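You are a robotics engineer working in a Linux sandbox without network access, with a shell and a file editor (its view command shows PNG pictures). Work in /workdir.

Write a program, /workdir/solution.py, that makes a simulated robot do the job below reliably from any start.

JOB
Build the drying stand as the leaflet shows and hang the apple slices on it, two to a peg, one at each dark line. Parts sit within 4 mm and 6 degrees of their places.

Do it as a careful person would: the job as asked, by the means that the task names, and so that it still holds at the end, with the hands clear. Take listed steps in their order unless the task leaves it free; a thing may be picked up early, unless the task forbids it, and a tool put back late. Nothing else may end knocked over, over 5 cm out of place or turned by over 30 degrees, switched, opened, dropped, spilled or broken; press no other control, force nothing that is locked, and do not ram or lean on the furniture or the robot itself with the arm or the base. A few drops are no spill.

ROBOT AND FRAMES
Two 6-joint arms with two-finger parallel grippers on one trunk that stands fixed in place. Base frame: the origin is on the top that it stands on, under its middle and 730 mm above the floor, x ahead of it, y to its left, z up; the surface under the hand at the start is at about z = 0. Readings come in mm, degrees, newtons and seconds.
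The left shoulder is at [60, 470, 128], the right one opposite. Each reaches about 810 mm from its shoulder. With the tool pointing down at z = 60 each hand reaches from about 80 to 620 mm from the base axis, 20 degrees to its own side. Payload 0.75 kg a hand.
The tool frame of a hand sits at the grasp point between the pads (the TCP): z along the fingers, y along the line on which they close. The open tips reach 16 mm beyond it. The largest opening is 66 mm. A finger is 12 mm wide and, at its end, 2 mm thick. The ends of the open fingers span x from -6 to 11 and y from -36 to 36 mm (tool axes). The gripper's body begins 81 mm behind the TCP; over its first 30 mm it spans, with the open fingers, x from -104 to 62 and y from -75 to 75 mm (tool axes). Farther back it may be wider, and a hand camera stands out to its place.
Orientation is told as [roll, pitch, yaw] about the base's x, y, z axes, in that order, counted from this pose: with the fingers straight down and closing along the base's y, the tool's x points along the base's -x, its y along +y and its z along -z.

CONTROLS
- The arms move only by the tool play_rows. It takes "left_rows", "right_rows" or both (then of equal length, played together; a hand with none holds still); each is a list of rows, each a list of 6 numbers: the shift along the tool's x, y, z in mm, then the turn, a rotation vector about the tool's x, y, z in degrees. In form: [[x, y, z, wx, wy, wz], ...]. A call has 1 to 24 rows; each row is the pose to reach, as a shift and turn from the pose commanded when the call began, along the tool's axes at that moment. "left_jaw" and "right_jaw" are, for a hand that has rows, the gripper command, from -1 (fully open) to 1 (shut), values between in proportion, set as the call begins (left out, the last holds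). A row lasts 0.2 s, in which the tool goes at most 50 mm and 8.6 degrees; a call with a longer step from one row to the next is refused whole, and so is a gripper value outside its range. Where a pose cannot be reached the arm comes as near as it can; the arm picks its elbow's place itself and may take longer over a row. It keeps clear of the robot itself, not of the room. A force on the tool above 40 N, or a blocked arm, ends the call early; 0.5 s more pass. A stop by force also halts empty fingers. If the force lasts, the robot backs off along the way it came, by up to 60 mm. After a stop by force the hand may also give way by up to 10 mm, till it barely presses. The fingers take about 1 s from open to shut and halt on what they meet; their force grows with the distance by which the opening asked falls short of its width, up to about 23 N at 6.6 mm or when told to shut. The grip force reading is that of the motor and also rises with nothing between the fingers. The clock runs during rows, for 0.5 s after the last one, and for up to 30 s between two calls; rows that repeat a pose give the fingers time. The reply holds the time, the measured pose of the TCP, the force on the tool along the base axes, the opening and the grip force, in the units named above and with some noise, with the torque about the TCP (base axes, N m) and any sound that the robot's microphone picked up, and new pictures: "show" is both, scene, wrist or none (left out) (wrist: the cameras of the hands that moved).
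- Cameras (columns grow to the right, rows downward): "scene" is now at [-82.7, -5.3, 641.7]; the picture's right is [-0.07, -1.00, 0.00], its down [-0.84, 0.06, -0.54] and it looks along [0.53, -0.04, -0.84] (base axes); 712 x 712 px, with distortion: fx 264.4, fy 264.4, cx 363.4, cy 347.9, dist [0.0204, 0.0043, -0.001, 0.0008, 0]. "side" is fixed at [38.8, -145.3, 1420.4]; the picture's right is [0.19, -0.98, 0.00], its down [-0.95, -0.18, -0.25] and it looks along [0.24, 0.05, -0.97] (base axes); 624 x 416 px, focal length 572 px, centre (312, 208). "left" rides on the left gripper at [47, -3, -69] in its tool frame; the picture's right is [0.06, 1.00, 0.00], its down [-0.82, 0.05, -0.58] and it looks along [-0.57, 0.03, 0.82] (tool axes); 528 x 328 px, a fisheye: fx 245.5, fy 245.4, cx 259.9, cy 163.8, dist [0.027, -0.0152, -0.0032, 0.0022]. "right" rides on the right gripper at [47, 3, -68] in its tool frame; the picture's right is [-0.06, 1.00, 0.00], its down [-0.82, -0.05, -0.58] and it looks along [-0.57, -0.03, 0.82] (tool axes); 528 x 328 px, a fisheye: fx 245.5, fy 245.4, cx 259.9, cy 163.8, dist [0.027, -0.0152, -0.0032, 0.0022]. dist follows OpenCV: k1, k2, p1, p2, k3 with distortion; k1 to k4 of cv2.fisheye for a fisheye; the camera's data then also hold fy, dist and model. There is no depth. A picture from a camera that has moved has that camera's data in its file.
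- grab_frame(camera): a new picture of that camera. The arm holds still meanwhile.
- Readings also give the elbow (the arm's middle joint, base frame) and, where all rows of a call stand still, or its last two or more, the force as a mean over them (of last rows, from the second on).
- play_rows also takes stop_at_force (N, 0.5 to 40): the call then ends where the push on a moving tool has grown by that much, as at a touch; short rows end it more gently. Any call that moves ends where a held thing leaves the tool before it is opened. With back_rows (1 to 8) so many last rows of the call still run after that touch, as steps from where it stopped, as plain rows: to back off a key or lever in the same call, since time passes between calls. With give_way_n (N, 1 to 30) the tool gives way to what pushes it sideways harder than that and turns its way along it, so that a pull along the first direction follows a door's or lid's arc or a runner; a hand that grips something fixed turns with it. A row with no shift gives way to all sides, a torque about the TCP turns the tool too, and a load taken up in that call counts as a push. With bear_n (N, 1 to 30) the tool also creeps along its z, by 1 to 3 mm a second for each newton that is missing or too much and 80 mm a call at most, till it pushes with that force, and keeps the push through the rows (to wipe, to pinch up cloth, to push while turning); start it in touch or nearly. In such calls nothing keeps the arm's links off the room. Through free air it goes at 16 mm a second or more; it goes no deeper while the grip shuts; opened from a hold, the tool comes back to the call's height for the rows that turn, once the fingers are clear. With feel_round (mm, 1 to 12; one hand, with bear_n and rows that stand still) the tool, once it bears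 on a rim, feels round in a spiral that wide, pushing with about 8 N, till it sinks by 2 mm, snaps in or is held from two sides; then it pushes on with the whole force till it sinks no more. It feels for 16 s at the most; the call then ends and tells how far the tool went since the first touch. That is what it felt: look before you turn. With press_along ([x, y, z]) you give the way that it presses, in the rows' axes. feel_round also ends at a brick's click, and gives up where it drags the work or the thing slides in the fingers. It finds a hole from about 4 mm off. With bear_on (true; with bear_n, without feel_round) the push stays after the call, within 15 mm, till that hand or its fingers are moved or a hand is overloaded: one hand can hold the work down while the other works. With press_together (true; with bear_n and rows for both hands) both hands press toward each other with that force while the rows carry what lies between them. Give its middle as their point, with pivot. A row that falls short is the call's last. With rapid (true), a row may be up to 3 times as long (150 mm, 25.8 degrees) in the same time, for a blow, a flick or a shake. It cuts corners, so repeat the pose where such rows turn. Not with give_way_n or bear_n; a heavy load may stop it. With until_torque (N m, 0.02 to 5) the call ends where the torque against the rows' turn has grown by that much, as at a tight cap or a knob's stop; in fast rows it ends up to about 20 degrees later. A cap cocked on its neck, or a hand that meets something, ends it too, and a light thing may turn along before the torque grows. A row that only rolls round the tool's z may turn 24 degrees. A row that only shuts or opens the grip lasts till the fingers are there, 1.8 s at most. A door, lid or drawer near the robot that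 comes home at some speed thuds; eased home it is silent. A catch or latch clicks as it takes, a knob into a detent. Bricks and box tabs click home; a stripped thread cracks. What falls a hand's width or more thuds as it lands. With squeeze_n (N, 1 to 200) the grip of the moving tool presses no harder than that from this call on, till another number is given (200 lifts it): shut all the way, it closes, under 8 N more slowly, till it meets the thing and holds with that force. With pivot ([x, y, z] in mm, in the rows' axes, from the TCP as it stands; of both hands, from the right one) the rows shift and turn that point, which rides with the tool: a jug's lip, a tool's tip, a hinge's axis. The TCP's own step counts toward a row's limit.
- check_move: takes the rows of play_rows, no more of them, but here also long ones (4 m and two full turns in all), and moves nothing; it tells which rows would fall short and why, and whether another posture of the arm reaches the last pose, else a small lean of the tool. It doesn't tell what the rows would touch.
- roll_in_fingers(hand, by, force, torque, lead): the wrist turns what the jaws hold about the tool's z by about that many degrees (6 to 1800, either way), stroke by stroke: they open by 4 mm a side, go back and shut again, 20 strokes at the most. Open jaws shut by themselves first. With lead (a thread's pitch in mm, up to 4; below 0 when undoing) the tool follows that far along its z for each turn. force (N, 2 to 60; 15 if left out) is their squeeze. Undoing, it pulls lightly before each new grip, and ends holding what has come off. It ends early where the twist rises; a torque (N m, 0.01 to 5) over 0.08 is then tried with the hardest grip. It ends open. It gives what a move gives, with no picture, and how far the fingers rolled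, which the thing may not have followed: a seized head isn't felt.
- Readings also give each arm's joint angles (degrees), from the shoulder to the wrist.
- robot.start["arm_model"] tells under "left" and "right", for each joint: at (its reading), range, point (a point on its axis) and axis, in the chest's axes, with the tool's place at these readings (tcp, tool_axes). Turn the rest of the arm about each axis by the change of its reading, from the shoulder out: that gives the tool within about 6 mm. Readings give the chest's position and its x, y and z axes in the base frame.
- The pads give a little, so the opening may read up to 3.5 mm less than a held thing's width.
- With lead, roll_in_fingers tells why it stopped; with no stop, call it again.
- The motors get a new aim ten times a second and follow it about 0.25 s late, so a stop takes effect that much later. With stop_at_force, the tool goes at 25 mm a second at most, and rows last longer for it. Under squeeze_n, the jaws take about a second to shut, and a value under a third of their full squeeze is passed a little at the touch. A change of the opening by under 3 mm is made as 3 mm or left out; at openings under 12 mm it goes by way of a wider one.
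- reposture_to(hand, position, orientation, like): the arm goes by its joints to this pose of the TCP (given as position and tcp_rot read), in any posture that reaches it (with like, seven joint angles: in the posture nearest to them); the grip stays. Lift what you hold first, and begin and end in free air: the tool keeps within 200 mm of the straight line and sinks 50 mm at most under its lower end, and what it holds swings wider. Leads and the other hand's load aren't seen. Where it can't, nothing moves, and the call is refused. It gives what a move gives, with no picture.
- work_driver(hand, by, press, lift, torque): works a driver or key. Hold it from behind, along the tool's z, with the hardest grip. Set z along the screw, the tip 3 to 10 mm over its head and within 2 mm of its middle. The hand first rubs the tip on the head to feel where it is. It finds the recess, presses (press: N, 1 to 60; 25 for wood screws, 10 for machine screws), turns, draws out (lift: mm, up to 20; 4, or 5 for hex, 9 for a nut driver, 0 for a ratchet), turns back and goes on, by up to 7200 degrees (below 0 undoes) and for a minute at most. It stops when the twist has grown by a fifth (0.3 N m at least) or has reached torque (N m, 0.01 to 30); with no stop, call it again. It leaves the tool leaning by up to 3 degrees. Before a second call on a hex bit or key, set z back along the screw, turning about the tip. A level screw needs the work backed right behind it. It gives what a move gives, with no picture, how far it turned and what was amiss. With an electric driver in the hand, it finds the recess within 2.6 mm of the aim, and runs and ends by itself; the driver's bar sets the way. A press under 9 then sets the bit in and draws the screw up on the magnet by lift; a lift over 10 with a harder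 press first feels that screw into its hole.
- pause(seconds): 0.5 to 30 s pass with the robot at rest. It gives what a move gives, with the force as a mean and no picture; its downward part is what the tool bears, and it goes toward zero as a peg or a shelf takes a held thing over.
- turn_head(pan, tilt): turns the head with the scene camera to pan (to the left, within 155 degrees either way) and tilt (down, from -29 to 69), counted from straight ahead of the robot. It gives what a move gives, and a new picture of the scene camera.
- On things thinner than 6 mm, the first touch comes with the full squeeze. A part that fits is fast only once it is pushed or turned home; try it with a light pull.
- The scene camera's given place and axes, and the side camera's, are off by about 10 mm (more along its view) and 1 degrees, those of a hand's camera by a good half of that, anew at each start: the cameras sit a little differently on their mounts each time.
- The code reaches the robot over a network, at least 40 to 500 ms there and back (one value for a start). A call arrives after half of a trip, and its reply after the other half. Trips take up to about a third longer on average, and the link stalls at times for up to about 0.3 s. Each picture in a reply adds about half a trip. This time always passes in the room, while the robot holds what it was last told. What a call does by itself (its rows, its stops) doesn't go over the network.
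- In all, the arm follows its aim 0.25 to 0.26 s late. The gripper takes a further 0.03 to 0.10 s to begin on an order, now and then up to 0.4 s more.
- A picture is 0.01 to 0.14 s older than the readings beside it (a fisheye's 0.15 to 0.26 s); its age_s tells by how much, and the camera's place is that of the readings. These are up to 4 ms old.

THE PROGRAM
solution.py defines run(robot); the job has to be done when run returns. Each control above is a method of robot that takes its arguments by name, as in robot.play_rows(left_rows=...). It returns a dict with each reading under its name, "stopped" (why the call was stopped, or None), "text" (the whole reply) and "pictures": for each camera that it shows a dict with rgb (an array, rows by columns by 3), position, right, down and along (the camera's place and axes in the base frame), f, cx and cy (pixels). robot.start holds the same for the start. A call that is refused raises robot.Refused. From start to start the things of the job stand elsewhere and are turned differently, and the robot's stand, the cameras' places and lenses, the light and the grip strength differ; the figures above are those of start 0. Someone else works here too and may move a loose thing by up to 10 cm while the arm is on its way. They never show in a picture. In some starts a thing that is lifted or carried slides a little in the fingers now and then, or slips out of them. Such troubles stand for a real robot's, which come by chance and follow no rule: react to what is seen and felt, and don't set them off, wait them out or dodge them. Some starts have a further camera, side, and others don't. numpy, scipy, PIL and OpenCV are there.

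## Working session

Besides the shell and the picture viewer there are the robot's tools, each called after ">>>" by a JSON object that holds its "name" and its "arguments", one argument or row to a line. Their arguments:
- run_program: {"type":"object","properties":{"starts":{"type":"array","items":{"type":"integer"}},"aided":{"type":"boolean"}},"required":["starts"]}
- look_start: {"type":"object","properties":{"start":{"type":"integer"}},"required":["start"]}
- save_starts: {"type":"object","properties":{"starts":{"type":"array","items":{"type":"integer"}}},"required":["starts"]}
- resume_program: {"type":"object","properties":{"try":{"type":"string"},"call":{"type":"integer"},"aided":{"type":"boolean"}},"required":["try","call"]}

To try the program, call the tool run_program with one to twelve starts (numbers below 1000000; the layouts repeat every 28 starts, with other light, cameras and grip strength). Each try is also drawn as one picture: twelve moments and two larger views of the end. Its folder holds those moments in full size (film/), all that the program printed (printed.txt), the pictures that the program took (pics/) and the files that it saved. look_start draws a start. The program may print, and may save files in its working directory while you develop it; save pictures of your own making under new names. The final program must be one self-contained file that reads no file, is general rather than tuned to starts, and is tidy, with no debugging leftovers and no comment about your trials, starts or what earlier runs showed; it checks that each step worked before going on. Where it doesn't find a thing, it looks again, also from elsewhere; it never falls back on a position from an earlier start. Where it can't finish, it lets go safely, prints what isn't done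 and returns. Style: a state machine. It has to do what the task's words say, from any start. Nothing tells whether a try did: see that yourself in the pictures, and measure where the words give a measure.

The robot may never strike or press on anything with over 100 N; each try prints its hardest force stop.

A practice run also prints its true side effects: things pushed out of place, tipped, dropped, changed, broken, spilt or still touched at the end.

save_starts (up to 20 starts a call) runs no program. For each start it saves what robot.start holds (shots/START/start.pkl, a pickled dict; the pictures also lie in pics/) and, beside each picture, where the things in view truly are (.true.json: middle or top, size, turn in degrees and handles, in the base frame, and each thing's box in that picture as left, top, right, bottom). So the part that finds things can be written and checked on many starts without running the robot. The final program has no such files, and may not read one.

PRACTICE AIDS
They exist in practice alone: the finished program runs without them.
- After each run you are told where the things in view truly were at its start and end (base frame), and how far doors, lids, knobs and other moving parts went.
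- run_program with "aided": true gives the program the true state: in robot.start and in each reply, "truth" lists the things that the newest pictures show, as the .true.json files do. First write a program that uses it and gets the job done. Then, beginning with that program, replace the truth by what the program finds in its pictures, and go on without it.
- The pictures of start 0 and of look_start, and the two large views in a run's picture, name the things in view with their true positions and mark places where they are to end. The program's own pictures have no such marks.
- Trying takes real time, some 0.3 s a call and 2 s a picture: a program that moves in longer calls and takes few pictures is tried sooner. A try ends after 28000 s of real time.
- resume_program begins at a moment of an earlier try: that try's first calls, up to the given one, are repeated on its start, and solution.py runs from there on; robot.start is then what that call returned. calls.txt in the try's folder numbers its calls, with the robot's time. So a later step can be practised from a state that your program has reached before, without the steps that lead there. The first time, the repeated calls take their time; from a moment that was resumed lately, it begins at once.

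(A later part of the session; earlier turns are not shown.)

```bash
cd /workdir; cat src/i_job.py
```

```text
from h_grips import *

# ---------------------------------------------------------------- the job

PARKED = {hand: shift(290, SHOULDER[hand][Y], 320) @ TOOL_DOWN for hand in HANDS}
SQUEEZE = {"mast": 200, "bar": 200, "peg": 200, "slice": 5}
FOUND_YAWS = {"foot": (0, 180), "rack": (0, 90), "rest": (0, 180), "bar": (0,), "mast": range(0, 180, 30)}
STORED = {"rest": {f"peg{i}": shift(x, 55.4, 27.4) for i, x in enumerate(REST_SLOTS)},
          "rack": {f"slice{i}": shift(x, y, 37.9) for i, (x, y) in enumerate(RACK_SLOTS)}}
STORED_PLAY = {"rest": spread((1.5, 3, 0.3), (0.2, 0.01, 1.2)), "rack": spread((1, 1, 0.3), (2, 0.01, 1))}
SEATED_PLAY = {"mast": spread((0.3, 0.3, 1), (0.7, 0.7, 0.8)), "bar": spread((0.4, 0.3, 0.5), (0.8, 1, 1)),
               "peg": spread((0.2, 1, 0.2), (1.3, 0.01, 1.3)), "slice": spread((0.7, 2, 0.4), (2, 0.01, 2))}
TIPS = {"mast": (0, 0, 0), "bar": (0, 0, -15), "peg": (0, TENON, 0), "slice": (0, 0, 0)}
GRIP_PLAY = spread((1.5, 0.4, 1.5), (1.5, 3, 1.5))
SURE, CERTAIN = 0.75, 0.85
HOME = 1.2
STROKES = {"mast": 13, "bar": 13, "peg": 8}
# How far toward the hand's camera a part is aimed at each try, as that camera judges range least well.
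AIM_OFFSETS = (0.5, 1.6, -0.4, 2.8, -1.6, 0.8, 4, -2.8)
PLACED = (4, 6)
WELL_PLACED = collections.defaultdict(lambda: (3, 5), peg=(2.2, 5))

State = enum.Enum("State", "PREPARE SURVEY TOUR CHOOSE PICK DECIDE HAND_OVER BRING LINE_UP THREAD PUSH WITHDRAW "
                           "RELEASE CHECK ADJUST SEEK PUT_DOWN INSPECT RECOVER GIVE_UP FINISH DONE")
MOST_VISITS = collections.defaultdict(lambda: 60, {State.RECOVER: 10, State.WITHDRAW: 16, State.HAND_OVER: 8,
                                                   State.GIVE_UP: 3, State.FINISH: 2})
WAYS_OUT = {State.GIVE_UP: State.FINISH, State.FINISH: State.DONE}
MOST_ADJUSTMENTS = 3


def lying_doubt(seat, shifts, degrees):
    """The covariance, in its own frame, of a thing that lies flat and may be shifted and turned so much."""
    into = adjoint(frame(seat[:3, :3].T))
    return into @ spread((shifts, shifts, 0.1), (0.05, 0.05, degrees)) @ into.T


def around(point, doubt):
    """A covariance that is told about a thing's point, in the thing's own frame."""
    return adjoint(shift(*point)) @ doubt @ adjoint(shift(*point)).T


def remoteness(pose):
    return np.linalg.norm(pose[:3, 3] - SHOULDER["right"])


class Job:
    """The state machine; each state is the method of its name and returns the next state."""

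    def __init__(self, robot):
        self.world = World()
        self.body = Body(robot, self.world)
        self.state, self.failed, self.visits = State.PREPARE, None, collections.Counter()
        self.order, self.filled = list(PLACES), {"ground": "foot"}
        self.unchecked, self.lost, self.inspected = [], [], False
        self.goal = self.part = self.origin = self.plan = self.picture = None
        self.hand, self.grip, self.engaged, self.offset, self.stalls = None, None, False, np.zeros(3), 0

    def step(self):
        """Runs the current state. Trouble leads to recovery, and too many tries at one place to giving up."""
        self.visits[self.goal, self.state] += 1
        if self.visits[self.goal, self.state] > MOST_VISITS[self.state]:
            self.state = WAYS_OUT.get(self.state, State.GIVE_UP)
            return
        try:
            self.state = getattr(self, self.state.name.lower())()
        except (Trouble, self.body.robot.Refused, np.linalg.LinAlgError) as trouble:
            print(f"Trouble in {self.state.name}: {trouble}")
            self.failed = self.state
            self.state = self.state if self.state in WAYS_OUT else State.RECOVER

    def undone(self):
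        return [goal for goal in self.order
                if goal not in self.filled or goal in self.unchecked or self.misplaced(goal, PLACED)]

    # ------------------------------------------------------------ seeing

    @property
    def place(self):
        return PLACES[self.goal]

    @property
    def base(self):
        return self.filled[self.place.on]

    def root(self, name):
        return name if self.world.parent[name] in (None, *HANDS) else self.root(self.world.parent[name])

    def unsettle(self, name, share=1):
        """Allows for a thing's having moved: within its play, or a little in the fingers or on the table."""
        world = self.world
        if world.parent[name] in HANDS:
            into = adjoint(inverse(world.seat[name]))
            doubt = into @ GRIP_PLAY @ into.T
        elif world.parent[name] is None:
            doubt = lying_doubt(world.seat[name], 2, 0.7 + 100 / SHAPES[kind_of(name)].size)
        else:
            doubt = SEATED_PLAY[kind_of(name)]
        world.loosen(name, doubt * share ** 2)

    def shake(self, name, share=1):
        for member in self.world.family(self.root(name)):
            self.unsettle(member, share)

    def look(self, hand, *names):
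        """Matches these things, each with all that is joined to it, in a new picture of the hand's camera."""
        world, camera = self.world, hand + " camera"
        self.picture, support = self.body.picture(camera), {}
        for name in names:
            start, best = world.state(), (-1, None, {})
            for share in (0, 1) if kind_of(name) == "slice" and world.parent[name] in HANDS else (0, 1, 3):
                world.restore(start)
                self.shake(name, share)
                found = world.match(camera, self.picture, world.family(self.root(name)))
                best = max(best, (self.evidence(name, found, name != self.part) - 0.06 * share, world.state(), found), key=lambda entry: entry[0])
                if best[0] >= SURE:
                    break
            world.restore(best[1])
            support.update(best[2])
        return support

    def expect(self, hand, *names):
        """Raises trouble unless each thing shows where it should; for one out of view, what it stands on must."""
        support = self.look(hand, *names)
        for name in names:
            if self.evidence(name, support, name != self.part) < IN_PLACE:
                raise Trouble(f"the {name} is not where it should be")

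    def evidence(self, name, support, indirect=True):
        """The support for a thing; if it is out of view and that will do, for the nearest thing that bears it."""
        if name in support or not indirect:
            return support.get(name, 0)
        return self.evidence(self.world.parent[name], support) if self.world.parent[name] else SURE

    def views(self, point, distance, sides):
        """Brings a free hand's camera to look at a point from each side in turn, and yields that hand."""
        for side in sides:
            for hand in sorted({*HANDS} - {self.hand}, key=lambda hand: np.linalg.norm(point - SHOULDER[hand])):
                if self.world.opening[hand] < OPEN - 6:
                    self.body.grip(hand, OPEN)
                tool = plan_view(self.world, hand, point, distance, side)
                if tool is not None:
                    self.park(OTHER[hand])
                    self.body.travel(hand, tool)
                    yield hand
                    break

    def misplaced(self, goal, limits=None):
        limits = limits or WELL_PLACED[PLACES[goal].kind]
        distance, angle = gap(PLACES[goal].seat, self.world.seat[self.filled[goal]])
        return distance > limits[0] or angle > limits[1]

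    def locate(self, hand):
        """The support for the part on its base: at its seat or, if that fits clearly better, along the way in."""
        world, place = self.world, self.place
        support = self.look(hand, self.part).get(self.part, 0)
        if support < CERTAIN and not world.children(self.part):
            start = world.state()
            outs = (4, 8, 12, 17) if place.kind != "slice" else (-8, -4, 4, 8) if support >= IN_PLACE else range(-34, 35, 5)
            seats = [shift(*place.out * out) @ place.seat for out in outs]
            other = world.choose(hand + " camera", self.picture, self.part, self.base, seats, SEATED_PLAY[place.kind])
            if other.get(self.part, 0) > min(CERTAIN, max(support + 0.25, IN_PLACE)) and other[self.part] > support + 0.1:
                return other[self.part]
            world.restore(start)
        return support

    def lose(self, name):
        """Notes that a part, and all that it bore, has to be sought."""
        world = self.world
        for member in world.family(name):
            if world.parent[member] not in STORED:
                world.put(member, None, world.pose(member), spread(1, 1))
            self.filled = {goal: part for goal, part in self.filled.items() if part != member}
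            self.lost += [member] * (member not in self.lost)
        self.unchecked = [goal for goal in self.unchecked if goal in self.filled]

    # ------------------------------------------------------------ moving

    def park(self, hand):
        if gap(self.world.pose(hand), PARKED[hand])[0] > 40:
            self.body.travel(hand, PARKED[hand])

    def take(self):
        """Comes up to the part as planned, looking on the way, and shuts the fingers on it. Tells what it sat on, and how."""
        world, body, name, hand, grip = self.world, self.body, self.part, self.plan.hand, self.plan.grip
        hold = self.plan.copy @ grip.pose
        body.grip(hand, grip.opening)
        body.travel(hand, world.pose(name) @ hold @ shift(z=-60))
        self.expect(hand, name)
        body.slide(hand, world.pose(name) @ hold @ shift(z=-25))
        self.expect(hand, name)
        body.slide(hand, world.pose(name) @ hold @ shift(z=-8))
        body.settle(hand, world.pose(name) @ hold, within=(1.5, 1, 1.5))
        body.relax(hand)
        if not self.holds(hand, grip):
            raise Trouble(f"the fingers missed the {name}")
        self.shake(name, 0.5)
        origin = world.parent[name], world.seat[name]
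        world.put(name, hand, inverse(grip.pose), np.zeros((6, 6)))
        self.unsettle(name)
        self.hand, self.grip, self.offset, self.inspected = hand, grip, np.zeros(3), False
        return origin

    def holds(self, hand, grip):
        """Shuts the fingers and tells whether they stop at the part's width."""
        for _ in range(2):
            self.body.grip(hand, 0, SQUEEZE[kind_of(self.part)])
        return -4 < self.world.opening[hand] - grip.width < 3

    def let_go(self, parent, seat, doubt):
        """Opens the fingers, takes it that the part now sits so, and backs off."""
        hand = self.hand
        self.body.relax(hand)
        self.body.grip(hand, self.grip.opening)
        self.world.put(self.part, parent, seat, doubt)
        self.hand, self.engaged = None, False
        self.body.slide(hand, self.world.pose(hand) @ shift(z=-60))

    def aim(self, out):
        """The tool pose that holds the part so far out from its seat."""
        return (self.world.pose(self.base) @ shift(*self.offset) @ way_in(self.place, self.plan.copy, self.plan.slant, out)
                @ inverse(self.world.seat[self.part]))

    def from_seat(self, name):
        """Where something is from the place's seat: how far out along the way in, and its offset across that."""
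        offset = (inverse(self.world.pose(self.base)) @ self.world.pose(name) - self.place.seat)[:3, 3]
        return offset @ self.place.out, offset - self.place.out * (offset @ self.place.out)

    def tip(self):
        """The end of the held part that meets the place first, in the tool's frame and with the place's axes."""
        return self.world.seat[self.part] @ inverse(self.plan.copy) @ shift(*TIPS[self.place.kind])

    def creep(self, out):
        """Brings the part on to so far out, and tells by how much its tip is then off the way in."""
        along, tool, tip = abs(self.place.out), self.aim(out), self.tip()
        self.body.creep(self.hand, tool, tip, np.r_[0.15 + 0.85 * along, (0.7 + along) * DEG])
        return np.linalg.norm((inverse(tool @ tip) @ self.world.pose(self.hand) @ tip)[:3, 3] * (1 - along))

    def gauge(self):
        """Looks how far out the part still is after it has touched its place; once in, it keeps to the line it found."""
        self.shake(self.base)
        self.unsettle(self.part, 0.3)
        self.expect(self.hand, self.base, self.part)
        out, across = self.from_seat(self.part)
        if self.place.kind == "peg" and out < self.place.depth - 4:
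            self.offset = np.clip(across, -2.5, 2.5)
        return out

    def wiggle(self, tool):
        """Circles the pushed part about the way in, and twists a peg as far as the arm may, to free it from the rim."""
        world, seat = self.world, self.world.seat[self.part] @ inverse(self.plan.copy)
        across, postures = np.cross(self.place.out, (1, 0, 0)), []
        for phase in np.linspace(0, 4 * np.pi, 25):
            size = min(phase, 4 * np.pi - phase, 2) / 2
            sway = shift(*1.5 * size * (np.cos(phase) * across + (np.sin(phase), 0, 0)))
            for degrees in (10, 6, 3, 0) if self.place.kind == "peg" else (0,):
                joints = world.joints_for(self.hand, tool @ seat @ sway @ turn(Y, degrees * DEG * np.sin(phase / 2))
                                          @ inverse(seat))
                if leeway(joints) > 3:
                    break
            postures.append(joints)
        self.body.follow(self.hand, postures, 12 if self.place.kind == "peg" else 2, False)

    # ------------------------------------------------------------ states: getting to know the table

    def prepare(self):
        """Learns where each hand's camera sits from the fingers in its picture, and clears the head's view."""
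        world, body, start = self.world, self.body, self.body.robot.start
        world.put("scene", "head", np.eye(4), HEAD_MOUNT)
        for hand in HANDS:
            picture = Picture(start["pictures"][hand])
            world.put(hand + " camera", hand, inverse(read_tool(start, hand)) @ picture.pose, CAMERA_MOUNT)
            world.match(hand + " camera", picture, [hand])
        for hand in HANDS:
            body.anchor(hand, solve(hand, shift(*world.pose(hand)[:2, 3], PARKED[hand][Z, 3]) @ TOOL_DOWN))
            body.slide(hand, PARKED[hand], 40)
        body.robot.turn_head(pan=0, tilt=63)
        return State.SURVEY

    def survey(self):
        """Finds, from the head, all that is not known yet or has been moved."""
        world, picture = self.world, self.body.picture("scene")
        astray = [name for name in FOUND_YAWS if name not in world.seat or world.parent[name] is None
                  and world.match("scene", picture, world.family(name)).get(name, 1) < IN_PLACE]
        for name in {"mast", "bar"} & {*astray} & {*world.seat}:
            astray.remove(name)
            self.lose(name)
        search = Search(picture, world.pose("scene"))
        outline = search.table_outline()
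        search.keep_to(outline)
        if "leaflet" not in world.seat:
            world.table = outline
< truncated lines 292-335 >
...def choose(self):
        world = self.world
        if self.hand:
            return State.DECIDE
        if self.unchecked or self.lost:
            return State.CHECK if self.unchecked else State.SEEK
        for self.goal in self.order:
            if self.goal not in self.filled:
                first_slice = self.place.kind == "slice" and "slice" not in map(kind_of, self.filled.values())
                return State.INSPECT if first_slice and not self.inspected else State.PICK
        return State.FINISH if self.inspected else State.INSPECT

    def pick(self):
        """Lifts the nearest spare part that can be brought to the place; strays go first."""
        world = self.world
        spare = [name for name in world.things() if kind_of(name) == self.place.kind and name not in self.filled.values()]
        for name in sorted(spare, key=lambda name: (world.parent[name] in STORED, remoteness(world.pose(name)))):
            self.part, self.plan = name, plan_picking(world, name, self.place, world.pose(self.base))
            if np.isfinite(self.plan.cost):
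                break
        else:
            raise Trouble(f"no hand can bring a {self.place.kind} to the {self.goal}")
        self.park(OTHER[self.plan.hand])
        self.origin = self.take()
        self.body.slide(self.hand, shift(z=LIFT) @ world.pose(self.hand))
        self.expect(self.hand, self.part)
        return State.DECIDE

    def decide(self):
        world = self.world
        self.grip = self.grip._replace(pose=inverse(world.seat[self.part]))
        self.plan = plan_putting(world, self.hand, self.part, self.grip, self.place, world.pose(self.base))
        if np.isinf(self.plan.cost):
            return State.PUT_DOWN
        return State.BRING if self.plan.hand == self.hand else State.HAND_OVER

    def hand_over(self):
        world, body, giver, held = self.world, self.body, self.hand, self.grip
        meeting = plan_meeting(world, giver, self.part, held, self.plan.grip)
        if meeting is None:
            return State.PUT_DOWN
        body.travel(giver, meeting[0])
        body.relax(giver)
        self.unsettle(self.part, 0.5)
        self.expect(giver, self.part)
        self.plan = self.plan._replace(copy=meeting[1])
        self.take()
        body.grip(giver, held.opening)
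        body.slide(giver, world.pose(giver) @ shift(z=-60))
        self.park(giver)
        self.expect(self.hand, self.part)
        return State.DECIDE

    def bring(self):
        self.body.travel(self.hand, self.aim(self.place.depth + STAND_OFF))
        self.unsettle(self.part, 0.5 if self.place.kind == "slice" else 1)
        self.expect(self.hand, self.base, self.part)
        return State.LINE_UP

    def line_up(self):
        """Comes up to the place from straight ahead, so that no joint has to turn back at the last."""
        body, hand, depth = self.body, self.hand, self.place.depth
        toward_camera = unit(self.from_seat(hand + " camera")[1])
        self.offset = toward_camera * AIM_OFFSETS[self.visits[self.goal, State.WITHDRAW] % len(AIM_OFFSETS)]
        body.slide(hand, self.aim(depth + 14))
        self.unsettle(self.part, 0.2)
        self.expect(hand, self.base, self.part)
        body.slide(hand, self.aim(depth + 7), free=False)
        self.creep(depth + 5)
        self.unsettle(self.part, 0.2)
        self.expect(hand, self.base, self.part)
        for out in (3, 2, 1):
            if self.creep(depth + out) < (1.5 if self.place.kind == "slice" else 0.7):
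                break
        self.engaged, self.stalls = True, 0
        return State.THREAD if self.place.kind == "slice" else State.PUSH

    def thread(self):
        """Leads a slice along its peg to its line."""
        self.offset = np.zeros(3)
        self.body.slide(self.hand, self.aim(6), 8)
        self.gauge()
        self.body.settle(self.hand, self.aim(0), self.tip(), 1.3 + abs(self.place.out))
        return State.RELEASE

    def push(self):
        """Makes one stroke, short enough not to tip the stand, and looks how far the part got."""
        place, (before, _) = self.place, self.from_seat(self.part)
        target = max(min(before, place.depth + 1) - STROKES[place.kind], -3)
        tool = self.aim(target)
        if before > place.depth - 1 and not self.stalls:
            self.creep(target)
        else:
            self.body.slide(self.hand, tool, 3, False)
        after, stalled = self.gauge(), max(target + 4.5, 3)
        if stalled < after < place.depth + (0.3 if place.kind == "peg" else 4):
            self.wiggle(tool)
            after = self.gauge()
        self.stalls = self.stalls + 1 if after > min(stalled, before - 1) else 0
        if after < (3 if self.stalls else HOME):
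            return State.RELEASE
        if self.stalls < 2 and after < place.depth - 0.3:
            return State.PUSH
        return State.RELEASE if after < 9 else State.WITHDRAW

    def withdraw(self):
        """Draws the part straight back for a new try, but lets go of one that is well in and will stay or sink home."""
        body, hand, place, (out, _) = self.body, self.hand, self.place, self.from_seat(self.part)
        if out < place.depth - 13 and (place.out[Z] or self.failed is State.WITHDRAW):
            self.failed = None
            return State.RELEASE
        self.engaged = out < place.depth - 13
        way = self.world.pose(self.base)[:3, :3] @ place.out * max(place.depth + 20 - out, 14)
        body.relax(hand)
        body.slide(hand, shift(*way) @ self.world.pose(hand), 5, False)
        self.engaged = False
        self.gauge()
        return State.LINE_UP

    def release(self):
        hand, place, (out, _) = self.hand, self.place, self.from_seat(self.part)
        if place.kind == "slice" and self.failed is not State.RELEASE:
            self.body.slide(hand, shift(z=-HANG) @ self.world.true_tool(hand, self.body.drives[hand].aim), 4)
        self.filled[self.goal], self.failed = self.part, None
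        self.unchecked.append(self.goal)
        self.shake(self.base)
        self.let_go(self.base, shift(*place.out * out * (place.out[Z] == 0)) @ place.seat,
                    SEATED_PLAY[place.kind] + spread(out * place.out[Z] * UP, 0))
        if self.locate(hand) >= IN_PLACE and not self.misplaced(self.goal):
            self.unchecked.pop()
        return State.CHOOSE

    def check(self):
        """Looks from other sides at a part that did not show at its place."""
        world, self.goal = self.world, self.unchecked[0]
        self.part, pose = self.filled[self.goal], world.pose(self.base) @ self.place.seat
        middle, sightings = carry(pose, [SHAPES[self.place.kind].middle])[0], []
        sides = [pose[:3, :3] @ side for side in ((0.8, -0.5, 1), (-0.8, -0.5, 1), (0, -0.2, 1))]
        for hand in self.views(middle, 190, sides):
            world.put(self.part, self.base, self.place.seat, SEATED_PLAY[self.place.kind] * 2)
            support = self.locate(hand)
            if support >= IN_PLACE:
                sightings.append((support, self.misplaced(self.goal), world.seat[self.part]))
                if support >= CERTAIN and not sightings[-1][1]:
                    break
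        self.unchecked.pop(0)
        if not sightings:
            self.lose(self.part)
            return State.CHOOSE
        _, misplaced, seat = max(sightings, key=lambda sighting: sighting[0] - 0.08 * sighting[1])
        world.put(self.part, self.base, seat, SEATED_PLAY[self.place.kind])
        mendable = not world.children(self.part) and self.visits[self.goal, State.ADJUST] < MOST_ADJUSTMENTS
        return State.ADJUST if misplaced and mendable else State.CHOOSE

    def adjust(self):
        """Takes a part again where it sits, to bring it right home."""
        self.plan = plan_retaking(self.world, self.part, self.place, self.world.pose(self.base))
        if np.isinf(self.plan.cost):
            return State.CHOOSE
        self.unchecked.append(self.goal)
        self.park(OTHER[self.plan.hand])
        self.take()
        del self.filled[self.unchecked.pop()]
        self.engaged, self.stalls = True, 0
        self.gauge()
        return State.THREAD if self.place.kind == "slice" else State.PUSH

    def inspect(self):
        """Looks the whole stand over; parts that don't show at their places get a closer check."""
        pose, seen = self.world.pose("bar"), set()
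        for hand in self.views(carry(pose, [(0, -60, 0)])[0], 280, [pose[:3, :3] @ (x, -0.5, 1) for x in (-0.5, 0.5)]):
            self.shake("bar", 0.5)
            seen |= {name for name, share in self.look(hand, "bar").items() if share >= IN_PLACE}
        self.unchecked = [goal for goal in self.order
                          if goal in self.filled and (self.filled[goal] not in seen or self.misplaced(goal))]
        self.inspected = True
        return State.CHOOSE

    # ------------------------------------------------------------ states: when something has gone wrong

    def recover(self):
        """Finds out what the fingers still hold, and gets both hands clear."""
        world, body = self.world, self.body
        for hand in HANDS:
            body.relax(hand)
        if self.hand and not self.holds(self.hand, self.grip):
            pose = world.pose(self.part)
            height = (world.pose(self.origin[0]) @ self.origin[1])[Z, 3]
            world.put(self.part, None, shift(z=height - pose[Z, 3]) @ pose, spread(1, 1))
            self.hand, self.engaged = None, False
        if self.engaged:
            return State.RELEASE if self.failed is State.RELEASE else State.WITHDRAW
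        if not self.hand and self.part and self.part not in self.filled.values():
            self.lose(self.part)
        for hand in sorted(HANDS, key=lambda hand: hand == self.hand):
            if hand != self.hand:
                body.grip(hand, min(max(world.opening[hand], 16) + 8, OPEN))
                if Space(world, hand, world.opening[hand]).clearance(solve(hand, world.pose(hand))) < TRAVEL_MARGIN:
                    body.slide(hand, world.pose(hand) @ shift(z=-50))
            self.park(hand)
        if self.hand:
            self.unsettle(self.part, 2)
            if self.look(self.hand, self.part).get(self.part, 0) < IN_PLACE:
                return State.PUT_DOWN
            if self.visits[self.goal, State.RECOVER] % 3 == 0:
                self.unchecked += [self.place.on] * (self.place.on in PLACES)
                return State.PUT_DOWN
        return State.SURVEY

    def seek(self):
        """Looks from three sides for a lost part: where it was last, then wherever the head sees its like."""
        world, name = self.world, self.lost[0]
        kind, known = kind_of(name), [other for other in world.things() if other not in self.lost]
        for hand in HANDS:
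            self.park(hand)
        overview = Search(self.body.picture("scene"), world.pose("scene"))
        overview.blank_for(kind, world, known)
        for guess in [world.pose(name)] + find([overview], kind, resting(kind), 2)[:4]:
            spot, searches = carry(guess, [SHAPES[kind].middle])[0] * (1, 1, 0) + 30 * UP, []
            sides = (turn(Z, RANDOM.uniform(0, 2) + np.array([0, 2.1, 4.2])) @ (0.6, 0, 1, 0))[:, :3]
            for hand in self.views(spot, 190 + 1.3 * SHAPES[kind].size, sides):
                if self.look(hand, *STORED, "foot").get(name, 0) >= SURE:
                    self.lost.remove(name)
                    return State.CHOOSE
                searches.append(Search(self.picture, world.pose(hand + " camera")))
                searches[-1].blank_for(kind, world, known)
            if len(searches) > 1 and self.identify(name, searches, spot):
                self.lost.remove(name)
                return State.CHOOSE
        raise Trouble(f"the {name} is nowhere to be seen")

    def identify(self, name, searches, near):
        """Fits a part at each likely pose, and keeps the best if two of the pictures bear it out."""
        world, kind = self.world, kind_of(name)
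        shape, known = SHAPES[kind], [other for other in world.things() if other not in self.lost]
        start, best = world.state(), (IN_PLACE + 0.05, None)

        def likely(pose):
            return world.has_room(kind, pose, known) and sum(search.has_colour(shape, pose) for search in searches) > 1

        for loose in (0, 1):
            poses = [*filter(likely, find(searches, kind, resting(kind), 8, loose, near))]
            for pose, flip in itertools.product(poses[:6], FLIPS[kind]):
                world.restore(start)
                doubt = spread(3, 4) if loose else lying_doubt(pose @ flip, 2, 3)
                world.put(name, None, pose @ flip, around(shape.middle, doubt + spread(0.04 * np.ptp(shape.bounds, axis=0), 0.3)))
                supports = [self.recall(name, search) for search in searches * 2][len(searches):]
                if likely(world.seat[name]):
                    best = max(best, (np.mean(sorted(supports)[-2:]), world.seat[name]), key=lambda entry: entry[0])
        world.restore(start)
        if best[1] is not None:
            world.put(name, None, best[1], around(shape.middle, spread(2, 2)))
        return best[1] is not None

    def recall(self, name, search):
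        """The support for a part in an earlier picture."""
        self.world.put("memory", None, search.eye, spread(1, 0.2))
        return self.world.match("memory", search.picture, [name], 0.4).get(name, 0)

    def put_down(self):
        """Sets the held part down, where it came from or on a free spot, to be taken anew."""
        world, body, hand, (parent, seat) = self.world, self.body, self.hand, self.origin
        home = world.pose(parent) @ seat
        pose = plan_laying(world, hand, self.part, self.grip, home)
        if pose is None:
            raise Trouble(f"there is no place to put the {self.part} down")
        parent = parent if parent in STORED and gap(pose, home)[0] < 1 else None
        seat = inverse(world.pose(parent)) @ pose

        def tool(height):
            return shift(z=height) @ world.pose(parent) @ seat @ inverse(world.seat[self.part])

        body.travel(hand, tool(LIFT))
        if parent:
            self.expect(hand, parent)
        body.settle(hand, tool(24))
        body.slide(hand, tool(0), 4)
        self.let_go(parent, seat, STORED_PLAY.get(parent, spread(1, 1)))
        self.lose(self.part)
        return State.CHOOSE

    def give_up(self):
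        if self.engaged and self.withdraw() is State.RELEASE:
            self.release()
        if self.hand:
            self.put_down()
        return State.FINISH

    def finish(self):
        for hand in {*HANDS} - {self.hand}:
            self.park(hand)
        return State.DONE


def run(robot):
    job = Job(robot)
    while job.state is not State.DONE:
        job.step()
    print("Not done: " + ", ".join(job.undone()) if job.undone() else "The stand is built and all slices hang at their lines.")
```

```bash
cd /workdir; sed -n 285,340p src/i_job.py; cat src/f_plan.py
```

```text
            astray.remove(name)
            self.lose(name)
        search = Search(picture, world.pose("scene"))
        outline = search.table_outline()
        search.keep_to(outline)
        if "leaflet" not in world.seat:
            world.table = outline
            world.put("leaflet", None, search.leaflet(), spread(1, 1))
        search.blank(world, [name for name in world.things() if self.root(name) not in astray + self.lost])
        for name in astray:
            old = world.seat.get(name)
            found = find([search], name, LYING[name][:1])
            if not found:
                raise Trouble(f"the {name} is nowhere to be seen")
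            seats = [found[0] @ turn(Z, yaw * DEG) for yaw in FOUND_YAWS[name]]
            if old is not None:
                seats = [min(seats + [seat @ HALF_TURNS[1] for seat in seats], key=lambda seat: gap(old, seat)[1])]
            for child, seat in STORED.get(name, {}).items() if old is None else ():
                world.put(child, name, seat, STORED_PLAY[name])
            world.choose("scene", picture, name, None, seats, lying_doubt(found[0], 20, 12 if name == "mast" else 3))
            search.eye = world.pose("scene")
            search.blank(world, world.family(name))
        return State.CHOOSE if self.goal else State.TOUR

    def tour(self):
        """Looks at the things from close by, which also teaches the arms' errors."""
        world, body = self.world, self.body
        for hand, sights in (("left", ("rest", "foot", "rest")), ("right", ("rack", "foot", "bar", "foot"))):
            for number, name in enumerate(sights):
                point = world.pose(name)[:3, 3] + 20 * UP
                side = unit(SHOULDER[hand] - point) * (0.6, 0.6, 0) + UP + turn(Z, 2.0 * number)[:3, 0] * 0.5
                tool = plan_view(world, hand, point, 230 if number else 320, side)
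                if tool is not None:
                    body.travel(hand, tool)
                    picture = body.picture(hand + " camera")
                    if not number:
                        seat = world.seat[name]
                        world.choose(hand + " camera", picture, name, None,
                                     [seat @ turn(Z, yaw * DEG) for yaw in FOUND_YAWS[name]], lying_doubt(seat, 8, 2))
                    for other in dict.fromkeys((name, *FOUND_YAWS)):
                        if number or other != name:
                            world.match(hand + " camera", picture, world.family(other))
                    picture.hidden[:] = 0
                    world.match(hand + " camera", picture, [hand])
            self.park(hand)
        self.order = working_order(world.pose("foot"))
        return State.CHOOSE

    # ------------------------------------------------------------ states: one part after the other

    def choose(self):
        world = self.world
        if self.hand:
            return State.DECIDE
        if self.unchecked or self.lost:
            return State.CHECK if self.unchecked else State.SEEK
from e_search import *

# ---------------------------------------------------------------- planning moves

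ROOMY = 40
TRAVEL_MARGIN = 22
JOINT_LEVERS = np.array([500, 500, 400, 150, 200, 100])
BODY_BALLS = np.array([(x, y, -88, 22) for x in (-15, 15) for y in (-60, -30, 0, 30, 60)]
                      + [(-5, 0, -120, 38), (0, 0, -160, 46), (0, 0, -200, 48), (-90, 0, -118, 34),
                         (-50, 0, -125, 25), (52, 0, -78, 19), (42, 0, -100, 24)], float)
LINK_BALLS = {1: np.array([(0, 0, z, 50) for z in (215, 290)], float),
              2: np.array([(x, 0, 0, 50) for x in (0, 60, 120, 180, 240)], float)}


def gripper_balls(opening):
    """Balls (x, y, z, radius) that fill the gripper."""
    balls = [(22, 17, -52, 12)]
    for depth in (1.5, 7, 15, 26, 41, 59, 76):
        (x0, x1), y = finger_section(depth)
        radius = np.ptp(y) / 2
        balls += [(x, np.mean(y), 16 - depth, radius) for x in np.linspace(x0 + radius, x1 - radius, 3)]
    balls = np.array(balls) + (0, opening / 2, 0, 0)
    return np.r_[balls, balls * (1, -1, 1, 1), BODY_BALLS]


def load_balls(shape, seat):
    """Balls that cover a held thing."""
    size = np.ptp(shape.bounds, axis=0)
    counts = np.ceil(size / max(size.min(), 12) - 0.3).astype(int)
    cells = (np.array(list(np.ndindex(*counts))) + 0.5) * size / counts + shape.bounds[0]
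    return np.c_[carry(seat, cells), np.full(len(cells), 0.7 * (size / counts).max())]


class Space:
    """The free room of one arm, with its fingers opened so far and with what it holds."""

    def __init__(self, world, hand, opening, ignore=(), other_arm=True):
        self.hand, self.wall = hand, np.inf if world.table is None else np.sort(world.table[:, X])[2:].mean()
        held = world.children(hand)
        self.balls = np.concatenate([gripper_balls(opening)] + [
            load_balls(SHAPES[kind_of(name)], world.seat[name]) for name in held if name not in ignore])
        names = [name for name in world.things() if name not in held and name not in ignore]
        self.bodies = [(SHAPES[kind_of(name)], pose) for name, pose in zip(names, world.poses(names))]
        self.bodies += [(TRUNK_SHAPE, np.eye(4))] + (world.arm_bodies(OTHER[hand]) if other_arm else [])

    def clearance(self, joints):
        """For each posture: the least distance to anything, ROOMY at the most."""
        frames = links(self.hand, joints)
        parts = [(frames[-1], self.balls)] + [(frames[link], balls) for link, balls in LINK_BALLS.items()]
        centres = np.concatenate([carry(pose, balls[:, :3]) for pose, balls in parts], -2)
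        radii = np.concatenate([balls[:, 3] for _, balls in parts]) + 0 * centres[..., Z]
        free = np.minimum(np.minimum(centres[..., Z], self.wall - centres[..., X]) - radii, ROOMY)
        for shape, pose in self.bodies:
            local = carry(inverse(pose), centres)
            near = np.maximum(shape.bounds[0] - local, local - shape.bounds[1]).max(-1) < radii + free
            free[near] = np.minimum(free[near], shape.distance(local[near]) - radii[near])
        return free.min(-1)

    def route(self, start, goal):
        """Postures from start to goal with free straight ways between them; None if there are none."""
        ends = np.array([start, goal])
        slack = np.minimum(self.clearance(ends), TRAVEL_MARGIN) - 2
        tools = forward(self.hand, ends)
        raised = solve(self.hand, np.concatenate([shift(z=np.array([40, 90, 160])) @ tools[:, None],
                                                  tools[:, None] @ shift(z=np.array([-40, -90]))], 1)).reshape(-1, 6)
        for count, widening in ((0, 0.15), (60, 0.15), (300, 0.1), (300, 0.02)):
            blend = start + RANDOM.uniform(0, 1, (count, 1)) * (goal - start)
            nodes = np.r_[raised, blend + RANDOM.normal((0, -15, 0, 0, 0, 0), (20, 20, 20, 15, 20, 30), (count, 6)) * DEG]
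            nodes = np.r_[ends, nodes[(leeway(nodes) > 0) & (self.clearance(nodes) > TRAVEL_MARGIN)]]
            costs, proved = 30 + np.linalg.norm((nodes[:, None] - nodes) * JOINT_LEVERS, axis=-1), set()
            for _ in range(150):
                lengths, before = dijkstra(costs, indices=0, return_predecessors=True)
                if np.isinf(lengths[1]):
                    break
                chain = [1]
                while chain[0]:
                    chain.insert(0, before[chain[0]])
                for a, b in set(zip(chain, chain[1:])) - proved:
                    if not self.passable(nodes[a], nodes[b], ends, slack, widening):
                        costs[a, b] = np.inf
                        break
                    proved.add((a, b))
                else:
                    return nodes[chain]
        return None

    def passable(self, a, b, ends, slack, widening):
        """The margin may be smaller only near the ends of the whole route."""
        way = np.linspace(a, b, int(np.linalg.norm((b - a) * JOINT_LEVERS) / 12) + 2)
        from_ends = np.linalg.norm((way[:, None] - ends) * JOINT_LEVERS, axis=-1)
        return (self.clearance(way) >= np.minimum((slack + widening * from_ends).min(1), TRAVEL_MARGIN)).all()
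```

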